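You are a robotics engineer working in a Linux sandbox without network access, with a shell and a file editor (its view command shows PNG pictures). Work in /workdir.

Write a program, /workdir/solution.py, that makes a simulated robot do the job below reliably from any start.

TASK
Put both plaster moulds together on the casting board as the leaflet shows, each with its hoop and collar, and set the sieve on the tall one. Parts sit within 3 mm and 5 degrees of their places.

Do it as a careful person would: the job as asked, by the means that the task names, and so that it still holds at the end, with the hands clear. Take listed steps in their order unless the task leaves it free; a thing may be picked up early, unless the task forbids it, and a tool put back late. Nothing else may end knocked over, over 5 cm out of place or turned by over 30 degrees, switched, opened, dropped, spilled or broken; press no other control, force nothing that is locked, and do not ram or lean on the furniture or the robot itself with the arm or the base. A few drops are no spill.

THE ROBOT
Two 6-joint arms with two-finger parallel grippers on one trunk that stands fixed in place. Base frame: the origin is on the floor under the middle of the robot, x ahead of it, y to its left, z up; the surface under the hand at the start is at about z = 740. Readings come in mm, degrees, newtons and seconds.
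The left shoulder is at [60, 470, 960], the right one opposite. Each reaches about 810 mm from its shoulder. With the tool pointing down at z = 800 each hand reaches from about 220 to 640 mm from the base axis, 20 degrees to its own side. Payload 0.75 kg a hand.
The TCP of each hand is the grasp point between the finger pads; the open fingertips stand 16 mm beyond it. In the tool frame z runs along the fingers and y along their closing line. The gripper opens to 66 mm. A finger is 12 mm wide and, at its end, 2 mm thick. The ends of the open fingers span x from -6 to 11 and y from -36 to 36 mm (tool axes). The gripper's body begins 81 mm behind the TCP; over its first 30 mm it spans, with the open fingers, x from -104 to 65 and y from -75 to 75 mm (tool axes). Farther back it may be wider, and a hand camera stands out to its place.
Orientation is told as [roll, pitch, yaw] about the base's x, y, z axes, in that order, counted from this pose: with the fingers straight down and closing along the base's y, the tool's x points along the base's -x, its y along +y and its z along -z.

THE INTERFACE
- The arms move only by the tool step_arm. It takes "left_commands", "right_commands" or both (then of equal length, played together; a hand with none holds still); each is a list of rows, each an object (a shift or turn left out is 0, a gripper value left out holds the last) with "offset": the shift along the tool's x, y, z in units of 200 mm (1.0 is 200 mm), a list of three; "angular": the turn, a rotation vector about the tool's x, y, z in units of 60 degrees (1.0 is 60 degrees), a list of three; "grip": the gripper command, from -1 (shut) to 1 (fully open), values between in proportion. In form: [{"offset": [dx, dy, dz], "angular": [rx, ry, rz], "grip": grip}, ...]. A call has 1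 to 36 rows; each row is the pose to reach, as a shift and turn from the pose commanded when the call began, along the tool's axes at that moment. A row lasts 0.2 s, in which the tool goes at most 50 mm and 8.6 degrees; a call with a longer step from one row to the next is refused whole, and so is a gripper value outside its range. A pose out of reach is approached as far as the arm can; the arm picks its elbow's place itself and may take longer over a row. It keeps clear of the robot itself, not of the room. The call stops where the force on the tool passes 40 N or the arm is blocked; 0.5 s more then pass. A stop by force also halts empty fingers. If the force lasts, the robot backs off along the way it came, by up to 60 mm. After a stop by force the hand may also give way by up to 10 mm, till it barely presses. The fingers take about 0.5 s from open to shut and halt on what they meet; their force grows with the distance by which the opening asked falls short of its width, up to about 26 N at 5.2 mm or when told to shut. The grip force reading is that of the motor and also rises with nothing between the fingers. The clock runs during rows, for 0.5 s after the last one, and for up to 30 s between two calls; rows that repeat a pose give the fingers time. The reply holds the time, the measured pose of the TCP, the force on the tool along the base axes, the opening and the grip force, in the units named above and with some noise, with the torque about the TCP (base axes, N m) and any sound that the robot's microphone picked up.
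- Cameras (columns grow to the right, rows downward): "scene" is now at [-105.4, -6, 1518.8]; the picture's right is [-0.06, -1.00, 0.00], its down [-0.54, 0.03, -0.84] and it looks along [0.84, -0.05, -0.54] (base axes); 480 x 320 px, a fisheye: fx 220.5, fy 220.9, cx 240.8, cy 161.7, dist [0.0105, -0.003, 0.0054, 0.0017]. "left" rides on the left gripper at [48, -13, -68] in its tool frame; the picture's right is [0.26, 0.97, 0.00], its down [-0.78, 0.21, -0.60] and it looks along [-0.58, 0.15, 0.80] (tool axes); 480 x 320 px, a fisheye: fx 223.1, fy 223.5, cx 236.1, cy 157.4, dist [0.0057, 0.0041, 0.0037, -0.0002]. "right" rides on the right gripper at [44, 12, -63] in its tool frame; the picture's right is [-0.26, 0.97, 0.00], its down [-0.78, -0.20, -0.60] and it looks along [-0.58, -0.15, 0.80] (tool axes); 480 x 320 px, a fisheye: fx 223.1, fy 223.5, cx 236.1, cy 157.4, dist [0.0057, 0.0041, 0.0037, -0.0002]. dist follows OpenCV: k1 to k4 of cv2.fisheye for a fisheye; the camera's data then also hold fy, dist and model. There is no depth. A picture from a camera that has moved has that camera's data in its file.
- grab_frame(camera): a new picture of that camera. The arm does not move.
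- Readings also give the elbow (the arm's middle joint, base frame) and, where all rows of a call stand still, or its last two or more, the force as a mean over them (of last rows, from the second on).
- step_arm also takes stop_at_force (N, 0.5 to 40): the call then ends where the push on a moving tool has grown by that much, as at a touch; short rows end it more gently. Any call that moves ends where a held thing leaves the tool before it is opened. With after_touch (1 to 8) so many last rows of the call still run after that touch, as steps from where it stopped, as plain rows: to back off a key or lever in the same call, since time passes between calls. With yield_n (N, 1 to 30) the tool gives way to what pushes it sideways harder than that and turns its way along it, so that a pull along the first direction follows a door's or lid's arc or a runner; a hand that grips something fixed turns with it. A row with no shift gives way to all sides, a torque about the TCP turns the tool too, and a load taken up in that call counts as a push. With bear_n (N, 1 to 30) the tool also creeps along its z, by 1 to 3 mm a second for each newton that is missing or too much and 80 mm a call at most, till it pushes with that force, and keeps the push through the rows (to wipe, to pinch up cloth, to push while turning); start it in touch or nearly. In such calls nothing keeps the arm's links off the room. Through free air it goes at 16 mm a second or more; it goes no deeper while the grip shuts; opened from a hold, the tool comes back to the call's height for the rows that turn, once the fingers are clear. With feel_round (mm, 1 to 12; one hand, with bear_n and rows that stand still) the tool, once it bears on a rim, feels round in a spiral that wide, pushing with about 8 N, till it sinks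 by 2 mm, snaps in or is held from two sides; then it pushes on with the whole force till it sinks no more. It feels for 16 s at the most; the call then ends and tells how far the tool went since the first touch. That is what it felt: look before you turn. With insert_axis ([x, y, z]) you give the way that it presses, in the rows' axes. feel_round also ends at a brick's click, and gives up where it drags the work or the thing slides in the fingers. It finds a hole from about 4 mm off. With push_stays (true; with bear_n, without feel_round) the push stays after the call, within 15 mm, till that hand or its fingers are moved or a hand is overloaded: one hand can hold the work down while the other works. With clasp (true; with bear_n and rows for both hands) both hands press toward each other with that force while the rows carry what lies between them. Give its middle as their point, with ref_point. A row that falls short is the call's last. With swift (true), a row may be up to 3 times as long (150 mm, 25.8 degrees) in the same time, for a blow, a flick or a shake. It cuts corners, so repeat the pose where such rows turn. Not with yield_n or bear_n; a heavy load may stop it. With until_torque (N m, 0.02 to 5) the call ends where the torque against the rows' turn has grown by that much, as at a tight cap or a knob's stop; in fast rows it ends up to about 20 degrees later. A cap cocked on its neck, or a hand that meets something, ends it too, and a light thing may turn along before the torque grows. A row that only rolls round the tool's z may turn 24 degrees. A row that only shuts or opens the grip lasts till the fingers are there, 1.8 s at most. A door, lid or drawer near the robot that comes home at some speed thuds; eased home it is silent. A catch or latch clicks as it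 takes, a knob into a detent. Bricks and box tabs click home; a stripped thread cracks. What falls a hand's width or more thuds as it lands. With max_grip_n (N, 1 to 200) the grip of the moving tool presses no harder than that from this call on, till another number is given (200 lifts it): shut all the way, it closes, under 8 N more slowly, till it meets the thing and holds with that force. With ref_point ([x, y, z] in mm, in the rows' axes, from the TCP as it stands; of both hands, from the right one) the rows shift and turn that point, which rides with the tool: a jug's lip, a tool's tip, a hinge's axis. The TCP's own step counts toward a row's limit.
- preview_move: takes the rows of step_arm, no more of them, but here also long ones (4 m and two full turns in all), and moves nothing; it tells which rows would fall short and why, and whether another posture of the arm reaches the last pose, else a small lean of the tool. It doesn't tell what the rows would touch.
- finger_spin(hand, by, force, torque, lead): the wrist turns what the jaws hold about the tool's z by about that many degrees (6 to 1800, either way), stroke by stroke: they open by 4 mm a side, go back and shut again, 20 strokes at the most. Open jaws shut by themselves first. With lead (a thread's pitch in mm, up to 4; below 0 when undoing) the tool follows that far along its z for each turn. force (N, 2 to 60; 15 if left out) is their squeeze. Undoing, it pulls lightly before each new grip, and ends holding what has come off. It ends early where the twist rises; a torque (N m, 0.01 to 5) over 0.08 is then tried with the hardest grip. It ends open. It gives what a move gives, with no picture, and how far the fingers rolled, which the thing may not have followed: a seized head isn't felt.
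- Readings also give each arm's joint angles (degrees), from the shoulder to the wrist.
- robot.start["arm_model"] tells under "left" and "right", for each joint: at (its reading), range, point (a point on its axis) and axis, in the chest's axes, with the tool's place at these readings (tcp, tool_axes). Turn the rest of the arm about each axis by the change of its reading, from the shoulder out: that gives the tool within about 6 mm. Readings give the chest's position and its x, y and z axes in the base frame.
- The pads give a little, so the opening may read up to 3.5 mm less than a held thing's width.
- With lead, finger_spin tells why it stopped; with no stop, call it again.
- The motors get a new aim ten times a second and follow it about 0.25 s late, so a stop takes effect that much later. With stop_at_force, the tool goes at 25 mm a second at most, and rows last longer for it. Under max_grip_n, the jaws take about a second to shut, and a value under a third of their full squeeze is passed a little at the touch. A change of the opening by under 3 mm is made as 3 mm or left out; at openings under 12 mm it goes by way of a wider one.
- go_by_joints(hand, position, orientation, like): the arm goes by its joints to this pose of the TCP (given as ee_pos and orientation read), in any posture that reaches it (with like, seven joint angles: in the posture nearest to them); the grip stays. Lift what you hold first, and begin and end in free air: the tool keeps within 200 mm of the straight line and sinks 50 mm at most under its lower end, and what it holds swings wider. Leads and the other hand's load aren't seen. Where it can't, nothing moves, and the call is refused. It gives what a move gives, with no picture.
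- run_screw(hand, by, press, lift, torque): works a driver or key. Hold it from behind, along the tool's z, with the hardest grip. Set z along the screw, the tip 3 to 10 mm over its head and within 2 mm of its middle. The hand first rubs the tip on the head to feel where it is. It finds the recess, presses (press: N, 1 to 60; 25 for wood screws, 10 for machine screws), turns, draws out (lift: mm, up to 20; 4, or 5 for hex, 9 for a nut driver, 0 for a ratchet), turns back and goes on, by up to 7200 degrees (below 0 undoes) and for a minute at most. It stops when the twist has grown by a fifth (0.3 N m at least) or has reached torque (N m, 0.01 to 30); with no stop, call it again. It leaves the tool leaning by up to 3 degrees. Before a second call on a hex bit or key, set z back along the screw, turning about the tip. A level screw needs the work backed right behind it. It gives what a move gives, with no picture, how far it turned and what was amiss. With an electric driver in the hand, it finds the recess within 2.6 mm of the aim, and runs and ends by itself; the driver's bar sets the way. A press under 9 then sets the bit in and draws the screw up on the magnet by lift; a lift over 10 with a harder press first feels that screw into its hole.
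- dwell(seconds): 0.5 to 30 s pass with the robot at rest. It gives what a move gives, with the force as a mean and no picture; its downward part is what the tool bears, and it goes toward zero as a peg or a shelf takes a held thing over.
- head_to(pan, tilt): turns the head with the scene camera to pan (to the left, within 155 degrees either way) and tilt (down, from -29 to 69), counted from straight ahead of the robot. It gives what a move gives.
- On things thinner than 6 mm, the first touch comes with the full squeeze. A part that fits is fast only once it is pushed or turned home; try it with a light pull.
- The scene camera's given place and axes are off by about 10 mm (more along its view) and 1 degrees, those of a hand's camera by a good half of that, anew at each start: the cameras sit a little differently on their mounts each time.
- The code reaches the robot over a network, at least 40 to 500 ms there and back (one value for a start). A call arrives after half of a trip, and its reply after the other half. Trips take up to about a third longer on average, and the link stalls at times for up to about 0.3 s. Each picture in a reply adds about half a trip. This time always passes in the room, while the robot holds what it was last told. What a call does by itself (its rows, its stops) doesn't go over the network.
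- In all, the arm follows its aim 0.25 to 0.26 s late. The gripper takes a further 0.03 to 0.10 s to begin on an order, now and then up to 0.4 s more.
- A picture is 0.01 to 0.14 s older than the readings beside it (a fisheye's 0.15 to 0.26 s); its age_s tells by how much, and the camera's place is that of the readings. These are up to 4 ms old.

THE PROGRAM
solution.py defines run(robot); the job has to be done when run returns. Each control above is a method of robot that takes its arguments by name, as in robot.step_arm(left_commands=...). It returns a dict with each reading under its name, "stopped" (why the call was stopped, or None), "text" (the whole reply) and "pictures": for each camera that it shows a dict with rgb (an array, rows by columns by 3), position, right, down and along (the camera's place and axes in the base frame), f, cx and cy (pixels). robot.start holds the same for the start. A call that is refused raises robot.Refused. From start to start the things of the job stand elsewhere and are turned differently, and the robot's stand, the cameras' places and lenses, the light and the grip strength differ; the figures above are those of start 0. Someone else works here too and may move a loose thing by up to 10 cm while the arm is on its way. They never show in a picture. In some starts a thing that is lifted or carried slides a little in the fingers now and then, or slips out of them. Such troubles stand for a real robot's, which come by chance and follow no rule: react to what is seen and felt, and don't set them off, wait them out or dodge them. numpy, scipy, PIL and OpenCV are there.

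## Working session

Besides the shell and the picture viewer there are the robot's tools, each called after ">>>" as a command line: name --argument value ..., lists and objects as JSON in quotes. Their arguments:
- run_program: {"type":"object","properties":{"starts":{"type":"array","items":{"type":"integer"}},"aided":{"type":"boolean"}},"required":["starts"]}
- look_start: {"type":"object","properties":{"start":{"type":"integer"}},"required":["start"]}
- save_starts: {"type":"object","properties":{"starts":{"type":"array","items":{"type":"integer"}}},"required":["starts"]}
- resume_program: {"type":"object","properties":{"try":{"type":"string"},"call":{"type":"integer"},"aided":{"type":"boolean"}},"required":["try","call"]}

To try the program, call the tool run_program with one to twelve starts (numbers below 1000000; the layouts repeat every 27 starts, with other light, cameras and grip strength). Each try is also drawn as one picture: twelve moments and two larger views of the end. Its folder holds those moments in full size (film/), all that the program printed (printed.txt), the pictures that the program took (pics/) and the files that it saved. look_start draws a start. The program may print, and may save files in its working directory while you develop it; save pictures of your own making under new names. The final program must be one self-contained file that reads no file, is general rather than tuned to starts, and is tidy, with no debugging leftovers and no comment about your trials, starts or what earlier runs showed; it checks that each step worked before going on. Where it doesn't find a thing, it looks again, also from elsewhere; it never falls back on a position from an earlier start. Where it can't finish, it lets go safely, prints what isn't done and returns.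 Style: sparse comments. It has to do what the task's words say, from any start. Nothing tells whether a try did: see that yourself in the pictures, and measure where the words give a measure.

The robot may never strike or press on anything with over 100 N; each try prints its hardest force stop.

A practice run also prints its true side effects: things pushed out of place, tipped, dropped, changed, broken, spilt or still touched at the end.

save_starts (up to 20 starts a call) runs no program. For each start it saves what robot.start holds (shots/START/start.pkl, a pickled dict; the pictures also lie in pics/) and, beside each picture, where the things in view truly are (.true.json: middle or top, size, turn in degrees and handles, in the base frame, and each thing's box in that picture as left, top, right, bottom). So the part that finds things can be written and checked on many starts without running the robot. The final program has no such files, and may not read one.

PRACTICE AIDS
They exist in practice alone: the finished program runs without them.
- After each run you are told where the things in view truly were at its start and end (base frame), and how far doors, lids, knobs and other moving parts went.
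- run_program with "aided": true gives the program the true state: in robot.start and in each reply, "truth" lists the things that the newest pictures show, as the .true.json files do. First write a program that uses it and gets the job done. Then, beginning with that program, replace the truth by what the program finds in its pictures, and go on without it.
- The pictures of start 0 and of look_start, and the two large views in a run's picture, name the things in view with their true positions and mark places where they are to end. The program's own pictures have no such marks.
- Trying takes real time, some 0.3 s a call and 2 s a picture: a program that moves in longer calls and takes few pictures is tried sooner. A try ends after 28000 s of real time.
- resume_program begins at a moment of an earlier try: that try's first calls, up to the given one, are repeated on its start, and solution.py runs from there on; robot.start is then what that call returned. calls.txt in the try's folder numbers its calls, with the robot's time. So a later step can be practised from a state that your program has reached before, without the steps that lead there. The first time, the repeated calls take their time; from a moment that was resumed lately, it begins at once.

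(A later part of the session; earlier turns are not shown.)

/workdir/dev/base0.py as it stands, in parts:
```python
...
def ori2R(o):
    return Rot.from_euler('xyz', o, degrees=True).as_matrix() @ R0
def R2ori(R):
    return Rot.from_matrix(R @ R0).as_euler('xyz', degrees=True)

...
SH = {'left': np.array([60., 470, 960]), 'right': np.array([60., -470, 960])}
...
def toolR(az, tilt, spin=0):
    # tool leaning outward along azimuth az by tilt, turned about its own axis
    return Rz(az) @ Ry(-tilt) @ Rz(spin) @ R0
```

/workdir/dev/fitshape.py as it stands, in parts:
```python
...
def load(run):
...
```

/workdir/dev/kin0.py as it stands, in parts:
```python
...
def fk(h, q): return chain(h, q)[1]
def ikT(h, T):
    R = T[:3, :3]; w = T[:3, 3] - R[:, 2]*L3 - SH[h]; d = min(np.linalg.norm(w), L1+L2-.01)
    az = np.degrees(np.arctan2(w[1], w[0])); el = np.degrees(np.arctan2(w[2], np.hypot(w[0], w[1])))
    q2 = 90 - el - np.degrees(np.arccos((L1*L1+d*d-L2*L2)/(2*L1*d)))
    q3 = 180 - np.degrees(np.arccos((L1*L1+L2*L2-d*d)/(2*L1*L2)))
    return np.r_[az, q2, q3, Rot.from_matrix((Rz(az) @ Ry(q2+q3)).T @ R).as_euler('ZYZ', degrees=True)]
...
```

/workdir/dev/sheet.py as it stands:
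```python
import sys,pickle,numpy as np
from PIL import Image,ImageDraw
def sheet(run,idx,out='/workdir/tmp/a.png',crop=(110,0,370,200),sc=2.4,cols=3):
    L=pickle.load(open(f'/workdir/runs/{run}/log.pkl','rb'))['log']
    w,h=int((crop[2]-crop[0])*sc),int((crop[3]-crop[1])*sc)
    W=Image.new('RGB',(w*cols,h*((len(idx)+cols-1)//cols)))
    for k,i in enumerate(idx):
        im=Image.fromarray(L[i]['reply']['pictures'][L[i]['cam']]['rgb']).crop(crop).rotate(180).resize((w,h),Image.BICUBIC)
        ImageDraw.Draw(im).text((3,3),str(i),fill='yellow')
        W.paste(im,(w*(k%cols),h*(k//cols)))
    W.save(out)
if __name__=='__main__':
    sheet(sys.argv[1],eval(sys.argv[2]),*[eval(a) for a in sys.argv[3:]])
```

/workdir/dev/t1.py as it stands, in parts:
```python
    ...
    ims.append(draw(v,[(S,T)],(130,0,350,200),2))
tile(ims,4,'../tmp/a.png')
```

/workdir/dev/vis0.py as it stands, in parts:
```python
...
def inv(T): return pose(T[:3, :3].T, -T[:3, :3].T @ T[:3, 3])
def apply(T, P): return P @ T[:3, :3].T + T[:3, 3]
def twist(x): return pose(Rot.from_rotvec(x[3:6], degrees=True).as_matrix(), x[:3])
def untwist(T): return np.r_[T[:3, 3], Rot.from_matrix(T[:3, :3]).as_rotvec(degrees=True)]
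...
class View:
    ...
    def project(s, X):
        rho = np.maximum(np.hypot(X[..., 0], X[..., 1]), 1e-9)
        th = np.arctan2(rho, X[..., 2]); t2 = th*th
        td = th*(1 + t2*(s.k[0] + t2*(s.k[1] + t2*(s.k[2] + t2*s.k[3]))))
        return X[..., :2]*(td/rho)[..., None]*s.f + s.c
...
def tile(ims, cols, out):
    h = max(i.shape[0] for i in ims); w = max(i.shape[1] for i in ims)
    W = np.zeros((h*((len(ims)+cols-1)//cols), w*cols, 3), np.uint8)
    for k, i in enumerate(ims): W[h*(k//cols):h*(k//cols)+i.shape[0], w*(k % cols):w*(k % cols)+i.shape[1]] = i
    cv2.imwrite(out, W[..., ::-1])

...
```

```bash
cd /workdir/dev; python3 - <<'E'
import pickle,numpy as np
np.set_printoptions(suppress=True,linewidth=200,precision=2)
rec=pickle.load(open('../runs/006_start0/rec.pkl','rb'))
for t,c,r,f,m,tm,ja in rec[:73]: print('%5.2f'%c[0],r*[1,1,-1,1,1,1],f,tm)
for run in ('006_start0','006_start1'):
  rec=pickle.load(open(f'../runs/{run}/rec.pkl','rb'))
  for o in (0,len(rec)//2):
    print(run,'up',np.mean([(r-c) for t,c,r,*_ in rec[o+12:o+15]],0),'down',np.mean([(r-c) for t,c,r,*_ in rec[o+30:o+39]],0), 'big',[(r-c) for t,c,r,*_ in rec[o+65:o+68:2]])
E
```

```text
 0.00 [ 0.09  0.32 -0.64  0.16  0.42 -0.42] [-7.9, 6.9, 0.2] 4.5
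 0.00 [ 0.11  0.38 -0.53  0.06  0.43 -0.26] [-7.6, 6.3, 0.3] 6.3
 0.00 [ 0.07  0.37 -0.54  0.12  0.33 -0.32] [-6.3, 5.9, 0.7] 7.2
 0.25 [ 0.11  0.5  -0.48  0.18  0.32  0.1 ] [-7.9, 4.7, 1.0] 8.0
 0.50 [ 0.31  0.68 -0.38  0.59  0.34  0.17] [-9.0, 5.9, 0.5] 8.9
 0.75 [ 0.62  0.81 -0.33  0.67  0.32  0.35] [-9.4, 6.3, -0.1] 9.7
 1.00 [0.93 1.25 0.31 0.83 0.96 1.09] [-9.7, 5.9, -0.2] 10.5
 1.25 [1.02 1.4  0.47 1.25 1.07 1.15] [-5.2, 3.9, 0.9] 11.4
 1.50 [1.37 1.82 0.95 1.35 1.53 1.46] [-10.0, 7.0, -0.3] 12.2
 1.75 [1.65 1.89 0.99 1.43 1.54 1.71] [-5.4, 3.6, 2.3] 13.1
 2.00 [1.9  2.19 1.11 1.7  1.72 1.77] [-11.1, 6.8, -1.0] 13.9
 2.25 [2.09 2.71 1.8  2.24 2.38 1.9 ] [-10.4, 7.1, -1.1] 14.7
 2.50 [2.39 2.72 1.8  2.23 2.37 2.21] [-4.7, 3.5, 1.5] 15.6
 2.75 [2.7  3.02 2.03 2.44 2.71 2.95] [-10.9, 6.9, 0.1] 16.4
 3.00 [2.86 3.12 2.1  2.76 2.73 2.91] [-6.8, 3.5, 0.3] 17.2
 2.75 [2.84 3.09 2.04 2.81 2.61 2.87] [-9.3, 7.8, -0.9] 18.1
 2.50 [2.54 3.08 2.03 2.63 2.53 2.62] [-1.7, 1.2, 0.6] 18.9
 2.25 [2.36 3.1  2.07 2.55 2.51 2.47] [-1.3, 2.1, 0.2] 19.7
 2.00 [2.07 3.11 2.03 2.32 2.48 2.05] [-2.1, 1.0, 0.2] 20.8
 1.75 [1.84 3.06 1.36 1.92 1.55 1.83] [6.9, -4.3, 1.5] 21.6
 1.50 [1.56 3.08 1.36 1.93 1.54 1.54] [5.5, -3.8, 0.1] 22.4
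 1.25 [1.42 3.07 1.23 1.47 1.41 1.45] [7.6, -4.6, 0.4] 23.2
 1.00 [1.1  3.11 1.32 1.33 1.51 1.28] [3.3, -1.5, -1.3] 24.1
 0.75 [0.91 3.07 0.45 0.84 0.53 0.84] [8.5, -5.1, -1.4] 24.9
 0.50 [0.76 3.02 0.3  0.47 0.47 0.82] [11.5, -7.7, -0.9] 25.8
 0.25 [0.36 3.02 0.27 0.48 0.44 0.41] [9.0, -6.4, -2.5] 26.6
 0.00 [ 0.02  2.76 -0.12  0.41  0.04  0.09] [11.9, -8.3, -0.9] 27.4
-0.25 [-0.18  2.68 -0.19  0.1  -0.01 -0.3 ] [8.8, -7.5, -2.2] 28.2
-0.50 [-0.49  2.22 -0.59 -0.24 -0.38 -0.38] [11.5, -7.8, -1.3] 29.2
-0.75 [-0.7   2.05 -0.68 -0.49 -0.46 -0.8 ] [5.8, -3.6, -3.0] 30.0
-1.00 [-0.91  1.82 -0.8  -0.7  -0.59 -0.93] [9.4, -7.1, -1.4] 30.9
-1.25 [-1.12  1.35 -1.36 -1.11 -1.38 -1.08] [10.6, -8.3, -1.2] 31.7
-1.50 [-1.31  1.32 -1.38 -1.39 -1.31 -1.17] [10.0, -7.0, -2.2] 32.5
-1.75 [-1.65  1.14 -1.45 -1.4  -1.35 -1.51] [7.5, -6.0, -1.8] 33.3
-2.00 [-1.87  0.51 -2.27 -1.88 -2.1  -2.03] [6.1, -5.7, -2.9] 34.3
-2.25 [-2.16  0.4  -2.43 -2.01 -2.11 -2.17] [4.3, -3.3, -3.9] 35.1
-2.50 [-2.5   0.27 -2.3  -2.06 -2.14 -2.38] [11.1, -9.2, -2.4] 36.0
-2.75 [-2.57 -0.31 -3.13 -2.8  -2.97 -2.45] [7.4, -6.1, -2.2] 36.9
-3.00 [-2.85 -0.32 -3.06 -2.89 -2.73 -2.61] [2.6, -1.6, -4.5] 37.8
-2.90 [-2.85 -0.32 -2.98 -2.89 -2.65 -2.61] [1.6, -1.8, -3.6] 38.6
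-2.80 [-2.86 -0.4  -3.09 -2.83 -2.77 -2.64] [7.2, -6.5, -1.3] 39.5
-2.70 [-2.79 -0.39 -3.03 -2.84 -2.72 -2.57] [2.6, -4.8, -3.0] 40.4
-2.60 [-2.54 -0.43 -3.05 -2.86 -2.68 -2.31] [1.9, -2.9, -2.5] 41.2
-2.50 [-2.55 -0.39 -2.82 -2.51 -2.27 -2.27] [-1.9, 1.9, -3.5] 42.0
-2.40 [-2.53 -0.39 -2.74 -2.5  -2.19 -2.35] [-3.0, 1.8, -3.8] 42.9
-2.30 [-2.39 -0.52 -2.89 -2.54 -2.35 -2.28] [-0.2, -0.5, -2.2] 43.7
-2.20 [-2.41 -0.51 -2.82 -2.15 -2.3  -2.34] [-2.3, 1.6, -2.7] 44.5
-2.10 [-2.25 -0.41 -2.63 -2.16 -2.2  -2.29] [-4.1, 2.4, -1.5] 45.4
-2.00 [-2.14 -0.45 -2.6  -2.11 -2.22 -2.19] [-3.0, 2.0, -1.5] 46.2
-1.90 [-1.98 -0.48 -2.62 -2.22 -2.25 -1.99] [-4.0, 2.5, -2.8] 47.0
-1.80 [-1.89 -0.46 -2.37 -2.13 -1.97 -1.94] [-5.0, 4.8, -2.2] 47.9
-1.70 [-1.75 -0.43 -2.15 -1.73 -1.64 -1.85] [-5.7, 4.4, -2.7] 48.8
-1.60 [-1.67 -0.44 -2.14 -1.73 -1.61 -1.77] [-1.7, 0.4, -0.5] 49.6
-1.50 [-1.53 -0.47 -2.19 -1.69 -1.72 -1.64] [-2.3, 0.4, 0.2] 50.5
-1.40 [-1.51 -0.42 -2.06 -1.33 -1.64 -1.45] [-7.1, 5.6, -1.4] 51.5
-1.30 [-1.45 -0.42 -2.03 -1.47 -1.59 -1.44] [-7.1, 4.9, -1.0] 52.4
-1.20 [-1.36 -0.46 -1.68 -1.34 -1.23 -1.31] [-9.6, 7.6, -2.5] 53.2
-1.10 [-1.21 -0.47 -1.57 -1.29 -1.18 -1.27] [-6.4, 3.7, 0.1] 54.0
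-1.00 [-1.08 -0.43 -1.5  -1.3  -1.15 -1.13] [-3.3, 2.7, 1.4] 54.9
-0.90 [-1.11 -0.42 -1.44 -0.74 -1.02 -1.16] [-8.2, 6.8, -1.1] 55.7
-0.80 [-1.03 -0.4  -1.42 -0.74 -1.01 -1.18] [-6.1, 5.3, -0.2] 56.5
-0.70 [-0.95 -0.4  -1.43 -0.74 -1.02 -1.2 ] [-5.6, 3.8, -0.3] 57.4
 0.00 [-0.21  0.22 -0.83 -0.24 -0.23 -0.16] [-10.0, 7.1, -1.6] 58.2
 0.00 [-0.15  0.26 -0.81 -0.24 -0.25 -0.1 ] [-8.1, 6.4, -0.6] 59.0
 0.00 [-0.14  0.28 -0.78 -0.24 -0.24 -0.1 ] [-7.8, 5.5, 0.4] 59.9
 3.00 [2.89 3.26 2.11 2.63 2.43 2.77] [-10.4, 6.8, -0.3] 60.7
 3.00 [2.92 3.33 2.23 2.72 2.52 2.88] [-9.5, 6.5, -0.5] 61.5
 0.00 [0.03 3.08 0.41 0.4  0.47 0.11] [11.2, -10.1, -1.3] 62.4
 0.00 [-0.05  3.09  0.43  0.4   0.48  0.03] [11.8, -8.9, -0.4] 63.2
-3.00 [-3.02 -0.27 -2.89 -2.5  -2.77 -3.11] [10.2, -9.3, -0.9] 64.0
-3.00 [-3.08 -0.27 -2.9  -2.86 -2.79 -3.24] [8.4, -7.8, -1.8] 64.8
 0.00 [-0.24  0.18 -0.98 -0.37 -0.53 -0.04] [-8.8, 7.9, 0.0] 65.7
 0.00 [-0.21  0.31 -0.83 -0.19 -0.41 -0.07] [-9.8, 6.7, -0.9] 66.6
006_start0 up [-0.1   0.2   0.77 -0.27 -0.14 -0.06] down [0.12 2.69 0.02 0.2  0.15 0.19] big [array([-0.11,  0.26,  0.89, -0.37, -0.57, -0.23]), array([ 0.03,  3.08, -0.41,  0.4 ,  0.47,  0.11])]
006_start0 up [-0.11 -0.02  0.73 -0.06 -0.15 -0.13] down [ 0.15  1.76 -0.22  0.16  0.27  0.14] big [array([-0.27, -0.32,  0.9 , -0.23, -0.12, -0.1 ]), array([ 0.29,  1.57, -0.15,  0.27,  0.4 ,  0.42])]
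006_start1 up [-0.17  0.09  1.05 -0.19 -0.3  -0.16] down [ 0.16  2.73 -0.    0.24  0.17  0.16] big [array([-0.32,  0.3 ,  0.88, -0.32, -0.24, -0.34]), array([ 0.17,  2.81,  0.33,  0.22, -0.1 ,  0.11])]
006_start1 up [-0.34 -0.07  0.81 -0.23 -0.26 -0.27] down [ 0.11  1.55 -0.16  0.2   0.33  0.09] big [array([-0.33, -0.55,  1.1 , -0.34, -0.14, -0.19]), array([ 0.33,  1.12, -0.14,  0.24,  0.7 ,  0.28])]
```

```bash
cd /workdir/dev
python3 - <<'E'
import json
z=set()
for s in range(30):
    for t in json.load(open(f'../shots/{s}/pics/000_scene.true.json'))['things']:
        if 'mould' in t['name'] or 'hoop' in t['name'] or 'sieve' in t['name']: z.add((t['name'],tuple(t['size']),tuple(t['foot_top_z']),t['tilt']))
for a in sorted(z): print(a)
E
cat > arm0.py <<'E'
LIM = np.array([[-170, 170], [-88, 80], [5, 160], [-150, 150], [10, 122], [-170, 170]])
def reachable(h, T):
    q = ikT(h, T)
    return (q > LIM[:, 0]).all() and (q < LIM[:, 1]).all() and np.linalg.norm(fk(h, q)[:3, 3] - T[:3, 3]) < .01
class Arm:
    def __init__(s, robot, h, log):
        s.r, s.h, s.last, s.log = robot, h, robot.start, log
        s.sync(s.read() + [0, -3, 0, 0, 0, 0])
    def pose(s): return pose(ori2R(s.last[s.h+'_orientation']), s.last[s.h+'_ee_pos'])
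    def read(s): return ikT(s.h, s.pose())
    def sync(s, q):
        T = fk(s.h, q); s.last = s.r.go_by_joints(hand=s.h, position=T[:3, 3].tolist(), orientation=R2ori(T[:3, :3]).tolist()); s.q = np.array(q, float)
    def play(s, qs, grip=None, step=40, **kw):
        path = []; a = s.q
        for b in qs:
            n = 1
            while True:
                Ts = [fk(s.h, a+(b-a)*i/n) for i in range(n+1)]
                d = np.array([untwist(inv(A) @ B) for A, B in zip(Ts, Ts[1:])])
                k = max(np.linalg.norm(d[:, :3], axis=1).max()/step, np.linalg.norm(d[:, 3:], axis=1).max()/8, abs(b-a).max()/n/10)
                if k <= 1: break
                n = int(np.ceil(n*k))
            path += [a+(b-a)*(i+1)/n for i in range(n)]; a = b
        while path:
            T0 = inv(fk(s.h, s.q)); rows = []
            for q in path[:36]:
                d = untwist(T0 @ fk(s.h, q))
                if np.linalg.norm(d[3:]) > 165: break
                rows.append(dict(offset=list(d[:3]/200), angular=list(d[3:]/60)))
                if grip is not None: rows[-1]['grip'] = grip/33-1
            s.last = s.r.step_arm(**{s.h+'_commands': rows}, **kw)
            s.q = path[len(rows)-1]; path = path[len(rows):]
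            if s.last['stopped'] or 'out of reach' in s.last['text']: raise RuntimeError(s.last['text'])
    def line(s, T, **kw):
        A = fk(s.h, s.q); d = untwist(inv(A) @ T); n = int(np.linalg.norm(d[:3])/25)+1
        s.play([ikT(s.h, A @ twist(d*(i+1)/n)) for i in range(n)]+[ikT(s.h, T)], **kw)
    def goto(s, T, z=930):
        A = fk(s.h, s.q)
        up = lambda T: pose(p=(0, 0, max(0, z-T[2, 3]))) @ T
        if A[2, 3] < z: s.line(up(A))
        s.play([ikT(s.h, up(T))]); s.line(T)
    def snap(s, tag):
        r = s.r.grab_frame(camera=s.h)
        s.log.append(dict(tag=tag, cam=s.h, reply=r, last=s.last, q=s.q))
E
cat > ex4.py <<'E'
def run(robot):
    log=[]; A={h:Arm(robot,h,log) for h in ('left','right')}
    park={h:np.array([sg*10,-15,115,0,80,0.]) for h,sg in (('left',1),('right',-1))}
    for h in A: A[h].play([park[h]])
    robot.head_to(pan=0,tilt=50); robot.dwell(seconds=.5)
    log.append(dict(tag='board',cam='scene',reply=robot.grab_frame(camera='scene')))
    T = {}
    for t in robot.start['truth']:
        if 'mould' in t['name'] or 'hoop' in t['name'] or 'sieve' in t['name']:
            T.setdefault(tuple(t['centre']), t)
    T = list(T.values()); foot=[t for t in T if t['name']=='vase mould foot'][0]['centre']
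    bx=np.median([t['centre'][0] for t in T])+40
    for h in A:
        a=A[h]
        tg=[('board 0',np.array([bx,y,755.])) for y in ((130,40) if h=='left' else (0,80))]+[(t['name']+' %d'%i,np.array(t['centre'],float)) for i,t in enumerate(T) if ('hoop' in t['name'] or 'collar' in t['name']) and (t['centre'][1]>0)==(h=='left')]
        for tag,c in tg:
            az0 = np.degrees(np.arctan2(*(c - SH[h])[[1, 0]]))
            for daz, tilt, spin in ((0, -12, 0), (0, 10, 0), (0, 15, 90), (0, 15, -90), (0, 25, 150), (0, 35, 0), (50, 35, 0), (-50, 35, 0)):
                R = toolR(az0+daz, tilt, spin)
                for D in (50, 70, 85, 100, 120,140):
                    p = c - R @ np.array([0, 0, D+(60 if tag[0]=='b' and tag[1]=='o' else 0)])
                    near = max([u['centre'][2]+u['size'][2]/2 for u in T if np.linalg.norm(np.array(u['centre'][:2])-p[:2]) < 130]+[760])
                    if p[2] > near + 35 and p[0]<660 and reachable(h, pose(R,p)) and reachable(h, pose(R,[p[0], p[1], max(p[2], 910)])): break
                else:
                    continue
                a.goto(pose(R,p),910); a.snap(tag)
        a.goto(fk(h,park[h]),910)
    pickle.dump(dict(start=robot.start,log=log),open('log.pkl','wb'))
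E
(cat base0.py vis0.py; grep -v '^from' kin0.py; cat arm0.py ex4.py) > ../solution.py
```

```text
('blue hoop', (114.0, 74.0, 16.0), (740.0, 756.0), 0)
('egg cup mould collar', (57.0, 57.0, 24.0), (740.0, 764.0), 0)
('egg cup mould foot', (104.0, 86.0, 32.0), (740.0, 772.0), 0)
('egg cup mould half', (72.0, 36.0, 60.0), (740.0, 800.0), 0)
('red hoop', (138.0, 98.0, 16.0), (740.0, 756.0), 0)
('vase mould collar', (81.0, 81.0, 30.0), (740.0, 770.0), 0)
('vase mould foot', (118.0, 118.0, 32.0), (740.0, 772.0), 0)
('vase mould quarter', (69.0, 34.0, 100.0), (740.0, 840.0), 0)
('yellow slip sieve', (58.0, 58.0, 34.0), (740.0, 774.0), 0)
```

>>> run_program --starts '[0,3,10]' --aided true

```text
start 0: the program ran to its end; ended at 420 s after 247 calls; force stops 0; side effects: none; picture: runs/007_start0/film.png
truly, at the start (base frame, mm): vase mould foot middle [570.0, 298.0, 756.0], turned -4.0 degrees; vase mould quarter middle [343.0, 410.0, 790.0], turned -90.0 degrees; vase mould quarter middle [470.0, 459.0, 790.0], turned 97.0 degrees; vase mould quarter middle [303.0, 12.0, 790.0], turned 49.0 degrees; vase mould quarter middle [305.0, 118.0, 790.0], turned -6.0 degrees; red hoop middle [682.0, 478.0, 748.0], turned 105.0 degrees; vase mould collar middle [336.0, 284.0, 755.0], turned -159.0 degrees; yellow slip sieve middle [360.0, -224.0, 757.0], turned -6.0 degrees; egg cup mould foot middle [413.0, -381.0, 756.0], turned -75.0 degrees; egg cup mould half middle [372.0, -113.0, 770.0], turned 104.0 degrees; egg cup mould half middle [490.0, -181.0, 770.0], turned 59.0 degrees; blue hoop middle [604.0, -359.0, 748.0], turned -6.0 degrees; egg cup mould collar middle [622.0, -201.0, 752.0], turned -51.0 degrees; orange guide roller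 middle [580.0, -1013.0, 757.0], turned -90.0 degrees; thumb nut middle [435.0, -1050.0, 747.0], turned -90.0 degrees; orange guide roller middle [580.0, -1063.0, 757.0], turned -90.0 degrees
truly, at the end (base frame, mm): vase mould foot middle [570.0, 298.0, 756.0], turned -4.0 degrees; vase mould quarter middle [343.0, 410.0, 790.0], turned -90.0 degrees; vase mould quarter middle [470.0, 459.0, 790.0], turned 97.0 degrees; vase mould quarter middle [303.0, 12.0, 790.0], turned 49.0 degrees; vase mould quarter middle [305.0, 118.0, 790.0], turned -6.0 degrees; red hoop middle [682.0, 478.0, 748.0], turned 105.0 degrees; vase mould collar middle [336.0, 284.0, 755.0], turned -159.0 degrees; yellow slip sieve middle [360.0, -224.0, 757.0], turned -6.0 degrees; egg cup mould foot middle [413.0, -381.0, 756.0], turned -75.0 degrees; egg cup mould half middle [372.0, -113.0, 770.0], turned 104.0 degrees; egg cup mould half middle [490.0, -181.0, 770.0], turned 59.0 degrees; blue hoop middle [604.0, -359.0, 748.0], turned -6.0 degrees; egg cup mould collar middle [622.0, -201.0, 752.0], turned -51.0 degrees

start 3: the program ran to its end; ended at 434 s after 243 calls; force stops 0; side effects: none; picture: runs/007_start3/film.png
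truly, at the start (base frame, mm): vase mould foot middle [566.0, 210.0, 756.0], turned -97.0 degrees; vase mould quarter middle [305.0, 254.0, 790.0], turned 161.0 degrees; vase mould quarter middle [360.0, 359.0, 790.0], turned -105.0 degrees; vase mould quarter middle [300.0, -28.0, 790.0], turned -26.0 degrees; vase mould quarter middle [381.0, 96.0, 790.0], turned -92.0 degrees; red hoop middle [656.0, 412.0, 748.0], turned 43.0 degrees; vase mould collar middle [426.0, 242.0, 755.0], turned 170.0 degrees; yellow slip sieve middle [384.0, -322.0, 757.0], turned -141.0 degrees; egg cup mould foot middle [522.0, -288.0, 756.0], turned -147.0 degrees; egg cup mould half middle [305.0, -251.0, 770.0], turned -90.0 degrees; egg cup mould half middle [300.0, -440.0, 770.0], turned 148.0 degrees; blue hoop middle [526.0, -478.0, 748.0], turned 3.0 degrees; egg cup mould collar middle [649.0, -457.0, 752.0], turned -172.0 degrees
truly, at the end (base frame, mm): vase mould foot middle [566.0, 210.0, 756.0], turned -97.0 degrees; vase mould quarter middle [305.0, 254.0, 790.0], turned 161.0 degrees; vase mould quarter middle [360.0, 359.0, 790.0], turned -105.0 degrees; vase mould quarter middle [300.0, -28.0, 790.0], turned -26.0 degrees; vase mould quarter middle [381.0, 96.0, 790.0], turned -92.0 degrees; red hoop middle [656.0, 412.0, 748.0], turned 43.0 degrees; vase mould collar middle [426.0, 242.0, 755.0], turned 170.0 degrees; yellow slip sieve middle [384.0, -322.0, 757.0], turned -141.0 degrees; egg cup mould foot middle [522.0, -288.0, 756.0], turned -147.0 degrees; egg cup mould half middle [305.0, -251.0, 770.0], turned -90.0 degrees; egg cup mould half middle [300.0, -440.0, 770.0], turned 148.0 degrees; blue hoop middle [526.0, -478.0, 748.0], turned 3.0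 degrees; egg cup mould collar middle [649.0, -457.0, 752.0], turned -172.0 degrees

start 10: the program crashed; ended at 188 s after 114 calls; force stops 0; side effects: none; picture: runs/007_start10/film.png
truly, at the start (base frame, mm): vase mould foot middle [582.0, 241.0, 756.0], turned 2.0 degrees; vase mould quarter middle [424.0, 393.0, 790.0], turned -41.0 degrees; vase mould quarter middle [400.0, 232.0, 790.0], turned -87.0 degrees; vase mould quarter middle [370.0, 80.0, 790.0], turned -126.0 degrees; vase mould quarter middle [319.0, -111.0, 790.0], turned 67.0 degrees; red hoop middle [491.0, 531.0, 748.0], turned -6.0 degrees; vase mould collar middle [305.0, 486.0, 755.0], turned -93.0 degrees; yellow slip sieve middle [491.0, -388.0, 757.0], turned -3.0 degrees; egg cup mould foot middle [341.0, -253.0, 756.0], turned 62.0 degrees; egg cup mould half middle [491.0, -273.0, 770.0], turned -137.0 degrees; egg cup mould half middle [295.0, -407.0, 770.0], turned -36.0 degrees; blue hoop middle [508.0, -496.0, 748.0], turned 15.0 degrees; egg cup mould collar middle [602.0, -101.0, 752.0], turned -116.0 degrees
truly, at the end (base frame, mm): vase mould foot middle [582.0, 241.0, 756.0], turned 2.0 degrees; vase mould quarter middle [424.0, 393.0, 790.0], turned -41.0 degrees; vase mould quarter middle [400.0, 232.0, 790.0], turned -87.0 degrees; vase mould quarter middle [370.0, 80.0, 790.0], turned -126.0 degrees; vase mould quarter middle [319.0, -111.0, 790.0], turned 67.0 degrees; red hoop middle [491.0, 531.0, 748.0], turned -6.0 degrees; vase mould collar middle [305.0, 486.0, 755.0], turned -93.0 degrees; yellow slip sieve middle [491.0, -388.0, 757.0], turned -3.0 degrees; egg cup mould foot middle [341.0, -253.0, 756.0], turned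 62.0 degrees; egg cup mould half middle [491.0, -273.0, 770.0], turned -137.0 degrees; egg cup mould half middle [295.0, -407.0, 770.0], turned -36.0 degrees; blue hoop middle [508.0, -496.0, 748.0], turned 15.0 degrees; egg cup mould collar middle [602.0, -101.0, 752.0], turned -116.0 degrees
Traceback (most recent call last):
  File "solution.py", line 359, in run
    a.goto(pose(R,p),910); a.snap(tag)
    ~~~~~~^^^^^^^^^^^^^^^
  File "solution.py", line 330, in goto
    s.play([ikT(s.h, up(T))]); s.line(T)
                               ~~~~~~^^^
  File "solution.py", line 325, in line
    s.play([ikT(s.h, A @ twist(d*(i+1)/n)) for i in range(n)]+[ikT(s.h, T)], **kw)
    ~~~~~~^^^^^^^^^^^^^^^^^^^^^^^^^^^^^^^^^^^^^^^^^^^^^^^^^^^^^^^^^^^^^^^^^^^^^^^^
  File "solution.py", line 322, in play
    if s.last['stopped'] or 'out of reach' in s.last['text']: raise RuntimeError(s.last['text'])
                                                              ^^^^^^^^^^^^^^^^^^^^^^^^^^^^^^^^^^
RuntimeError: time: 187.6
left_ee_pos: [264.2, 483.7, 877.4]
left_orientation: [-13.2, 21.7, 151.2]
left_wrist_force: [-0.4, -0.7, 6.0]
left_moment: [0.05, 0.23, -0.02]
left_grip_width: 66.0
left_finger_force: 0.0
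left_joint angles: [-3.9, -33.8, 0.0, 161.7, 0.3, 26.9, 149.5]
left_elbow: [-56.9, 461.8, 1242.0]
left hand out of reach, approached as far as the arm can: row 2 (row 2: the arm would meet the robot's body; short by 10.0 mm and 0.0 degrees)
right_ee_pos: [271.2, -505.8, 1001.9]
right_orientation: [-0.1, 0.8, -9.9]
right_wrist_force: [-0.3, -0.3, 0.4]
right_moment: [-0.05, 0.02, -0.03]
right_grip_width: 66.0
right_finger_force: 0.0
right_joint angles: [-9.6, -26.0, 0.0, 126.4, -0.1, 80.4, 0.3]
right_elbow: [-17.1, -457.1, 1256.3]
left joints allow a turn about the tool's z of: [300.0, 0.0]
chest position: [0.0, 0.1, 959.9]
chest axes: [[1.0, 0.0, 0.0], [0.0, 1.0, 0.0], [0.0, 0.0, 1.0]]
head pan, tilt: [0.0, 50.1]
```

```bash
cd /workdir/dev; python3 -c "
import pickle
L=pickle.load(open('../runs/007_start0/log.pkl','rb'))['log']
print([(i,l['cam'],l['tag']) for i,l in enumerate(L) if l['tag']!=L[i-1]['tag'] or l['cam']!=L[i-1]['cam']],len(L))"; python3 sheet.py 007_start0 "[1,5,6,9]" "'/workdir/tmp/b.png'" "(0,0,480,260)" 2 2
```

```text
[(0, 'scene', 'board'), (1, 'left', 'board 0'), (16, 'left', 'red hoop 5'), (23, 'left', 'vase mould collar 6'), (29, 'right', 'board 0'), (42, 'right', 'blue hoop 11'), (49, 'right', 'egg cup mould collar 12')] 56
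```

View /workdir/tmp/b.png

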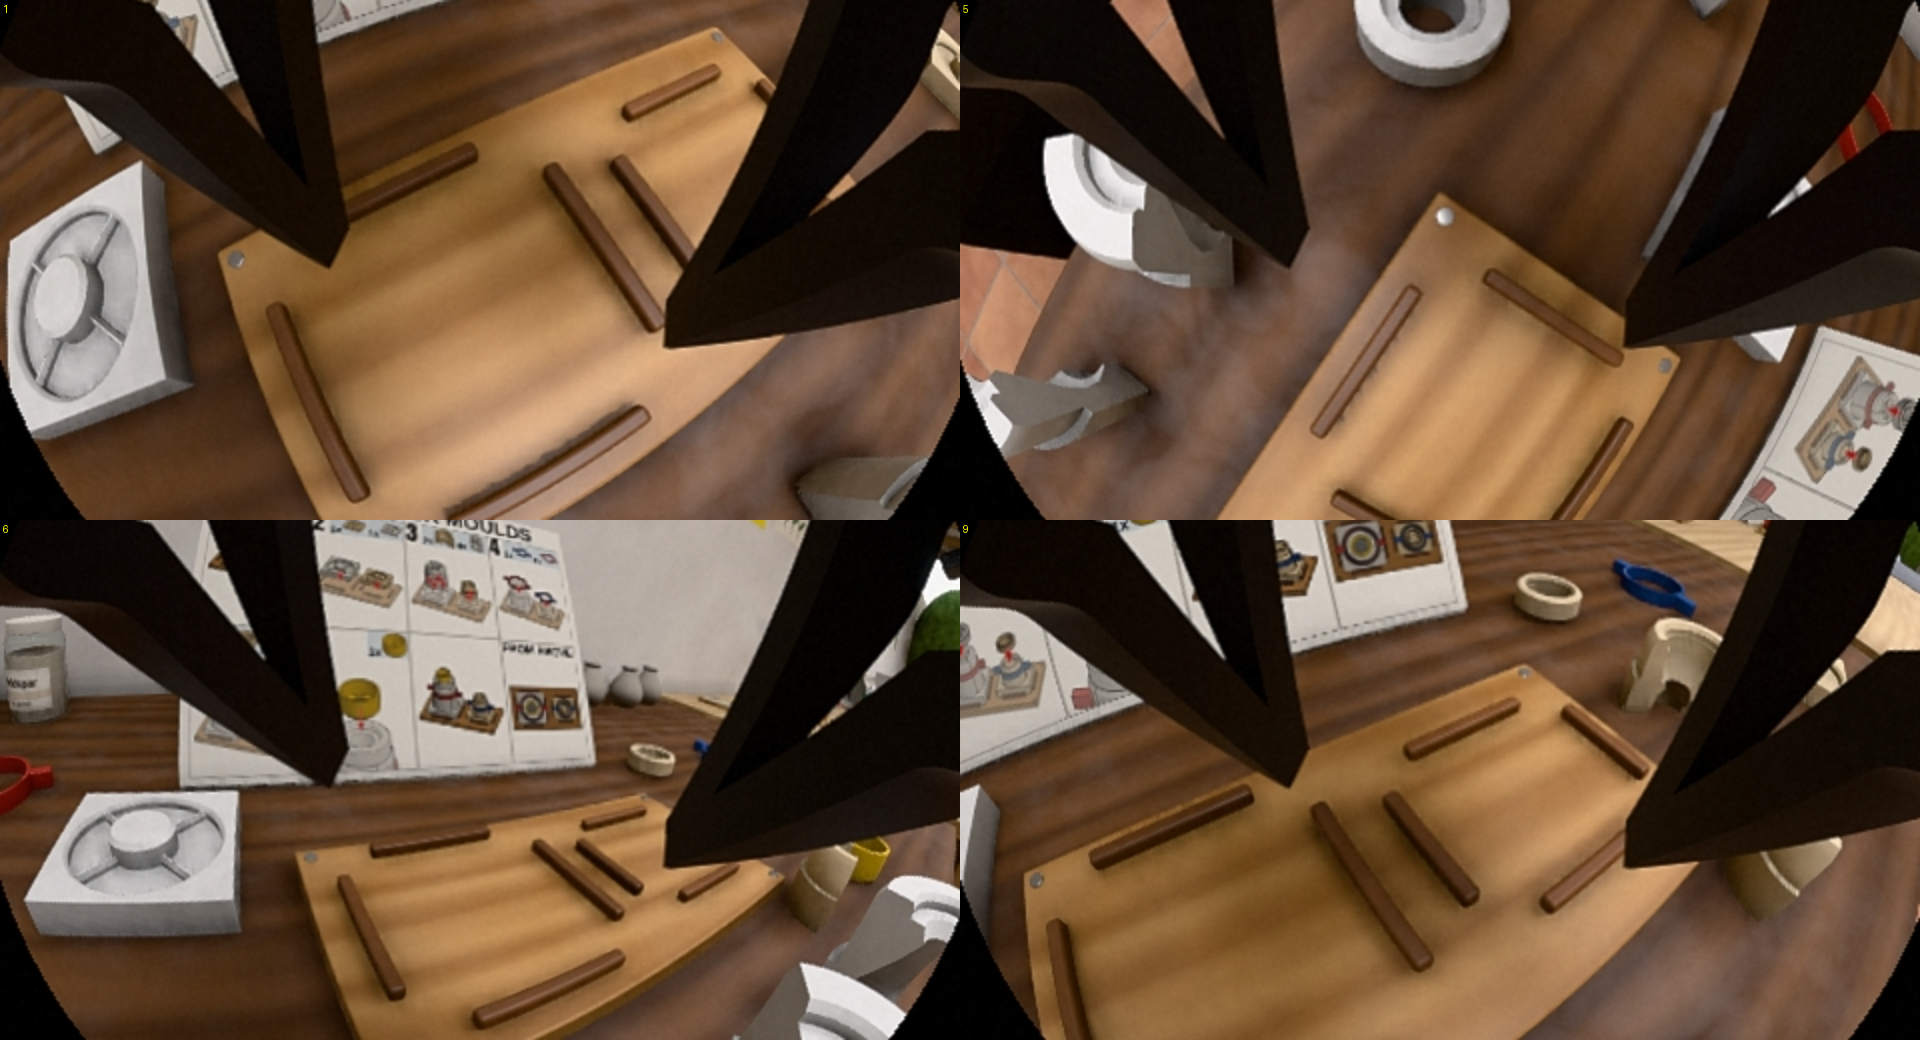

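```bash
cd /workdir/dev; cat > t4.py <<'E'
from fitshape import *
from kin0 import *
L=pickle.load(open('../runs/007_start0/log.pkl','rb'))['log']
h='left'; off=np.array([0.41,-0.65,1.64,-2.34,-3.04,4.31]); mo=np.array([-7.17,4.22,3.79,0.22,-0.31,0.14])
ims=[]
for i in (1,9,10,12):
    l=L[i]; v=View(l['reply']['pictures'][h]); E=pose(ori2R(l['last'][h+'_orientation']),l['last'][h+'_ee_pos']); M=inv(E)@v.T
    C=fk(h,ikT(h,E)+off)@twist(mo)@M
    X,Y=np.meshgrid(np.arange(580,360,-.4),np.arange(240,-120,-.4),indexing='ij')
    uv=v.project(apply(inv(C),np.stack([X,Y,0*X+755],-1))).astype(np.float32)
    im=cv2.remap(v.rgb,uv[...,0],uv[...,1],cv2.INTER_CUBIC)
    for x in range(380,580,20): cv2.putText(im,str(x),(0,int((580-x)/.4)),0,.4,(0,255,0)); im[int((580-x)/.4),::4]=(0,255,0)
    for y in range(-100,240,20): cv2.putText(im,str(y),(int((240-y)/.4),10),0,.4,(0,255,0)); im[::4,int((240-y)/.4)]=(0,255,0)
    ims.append(im)
tile(ims,2,'../tmp/a.png')
E
python3 t4.py
```

```text
(no output)
```

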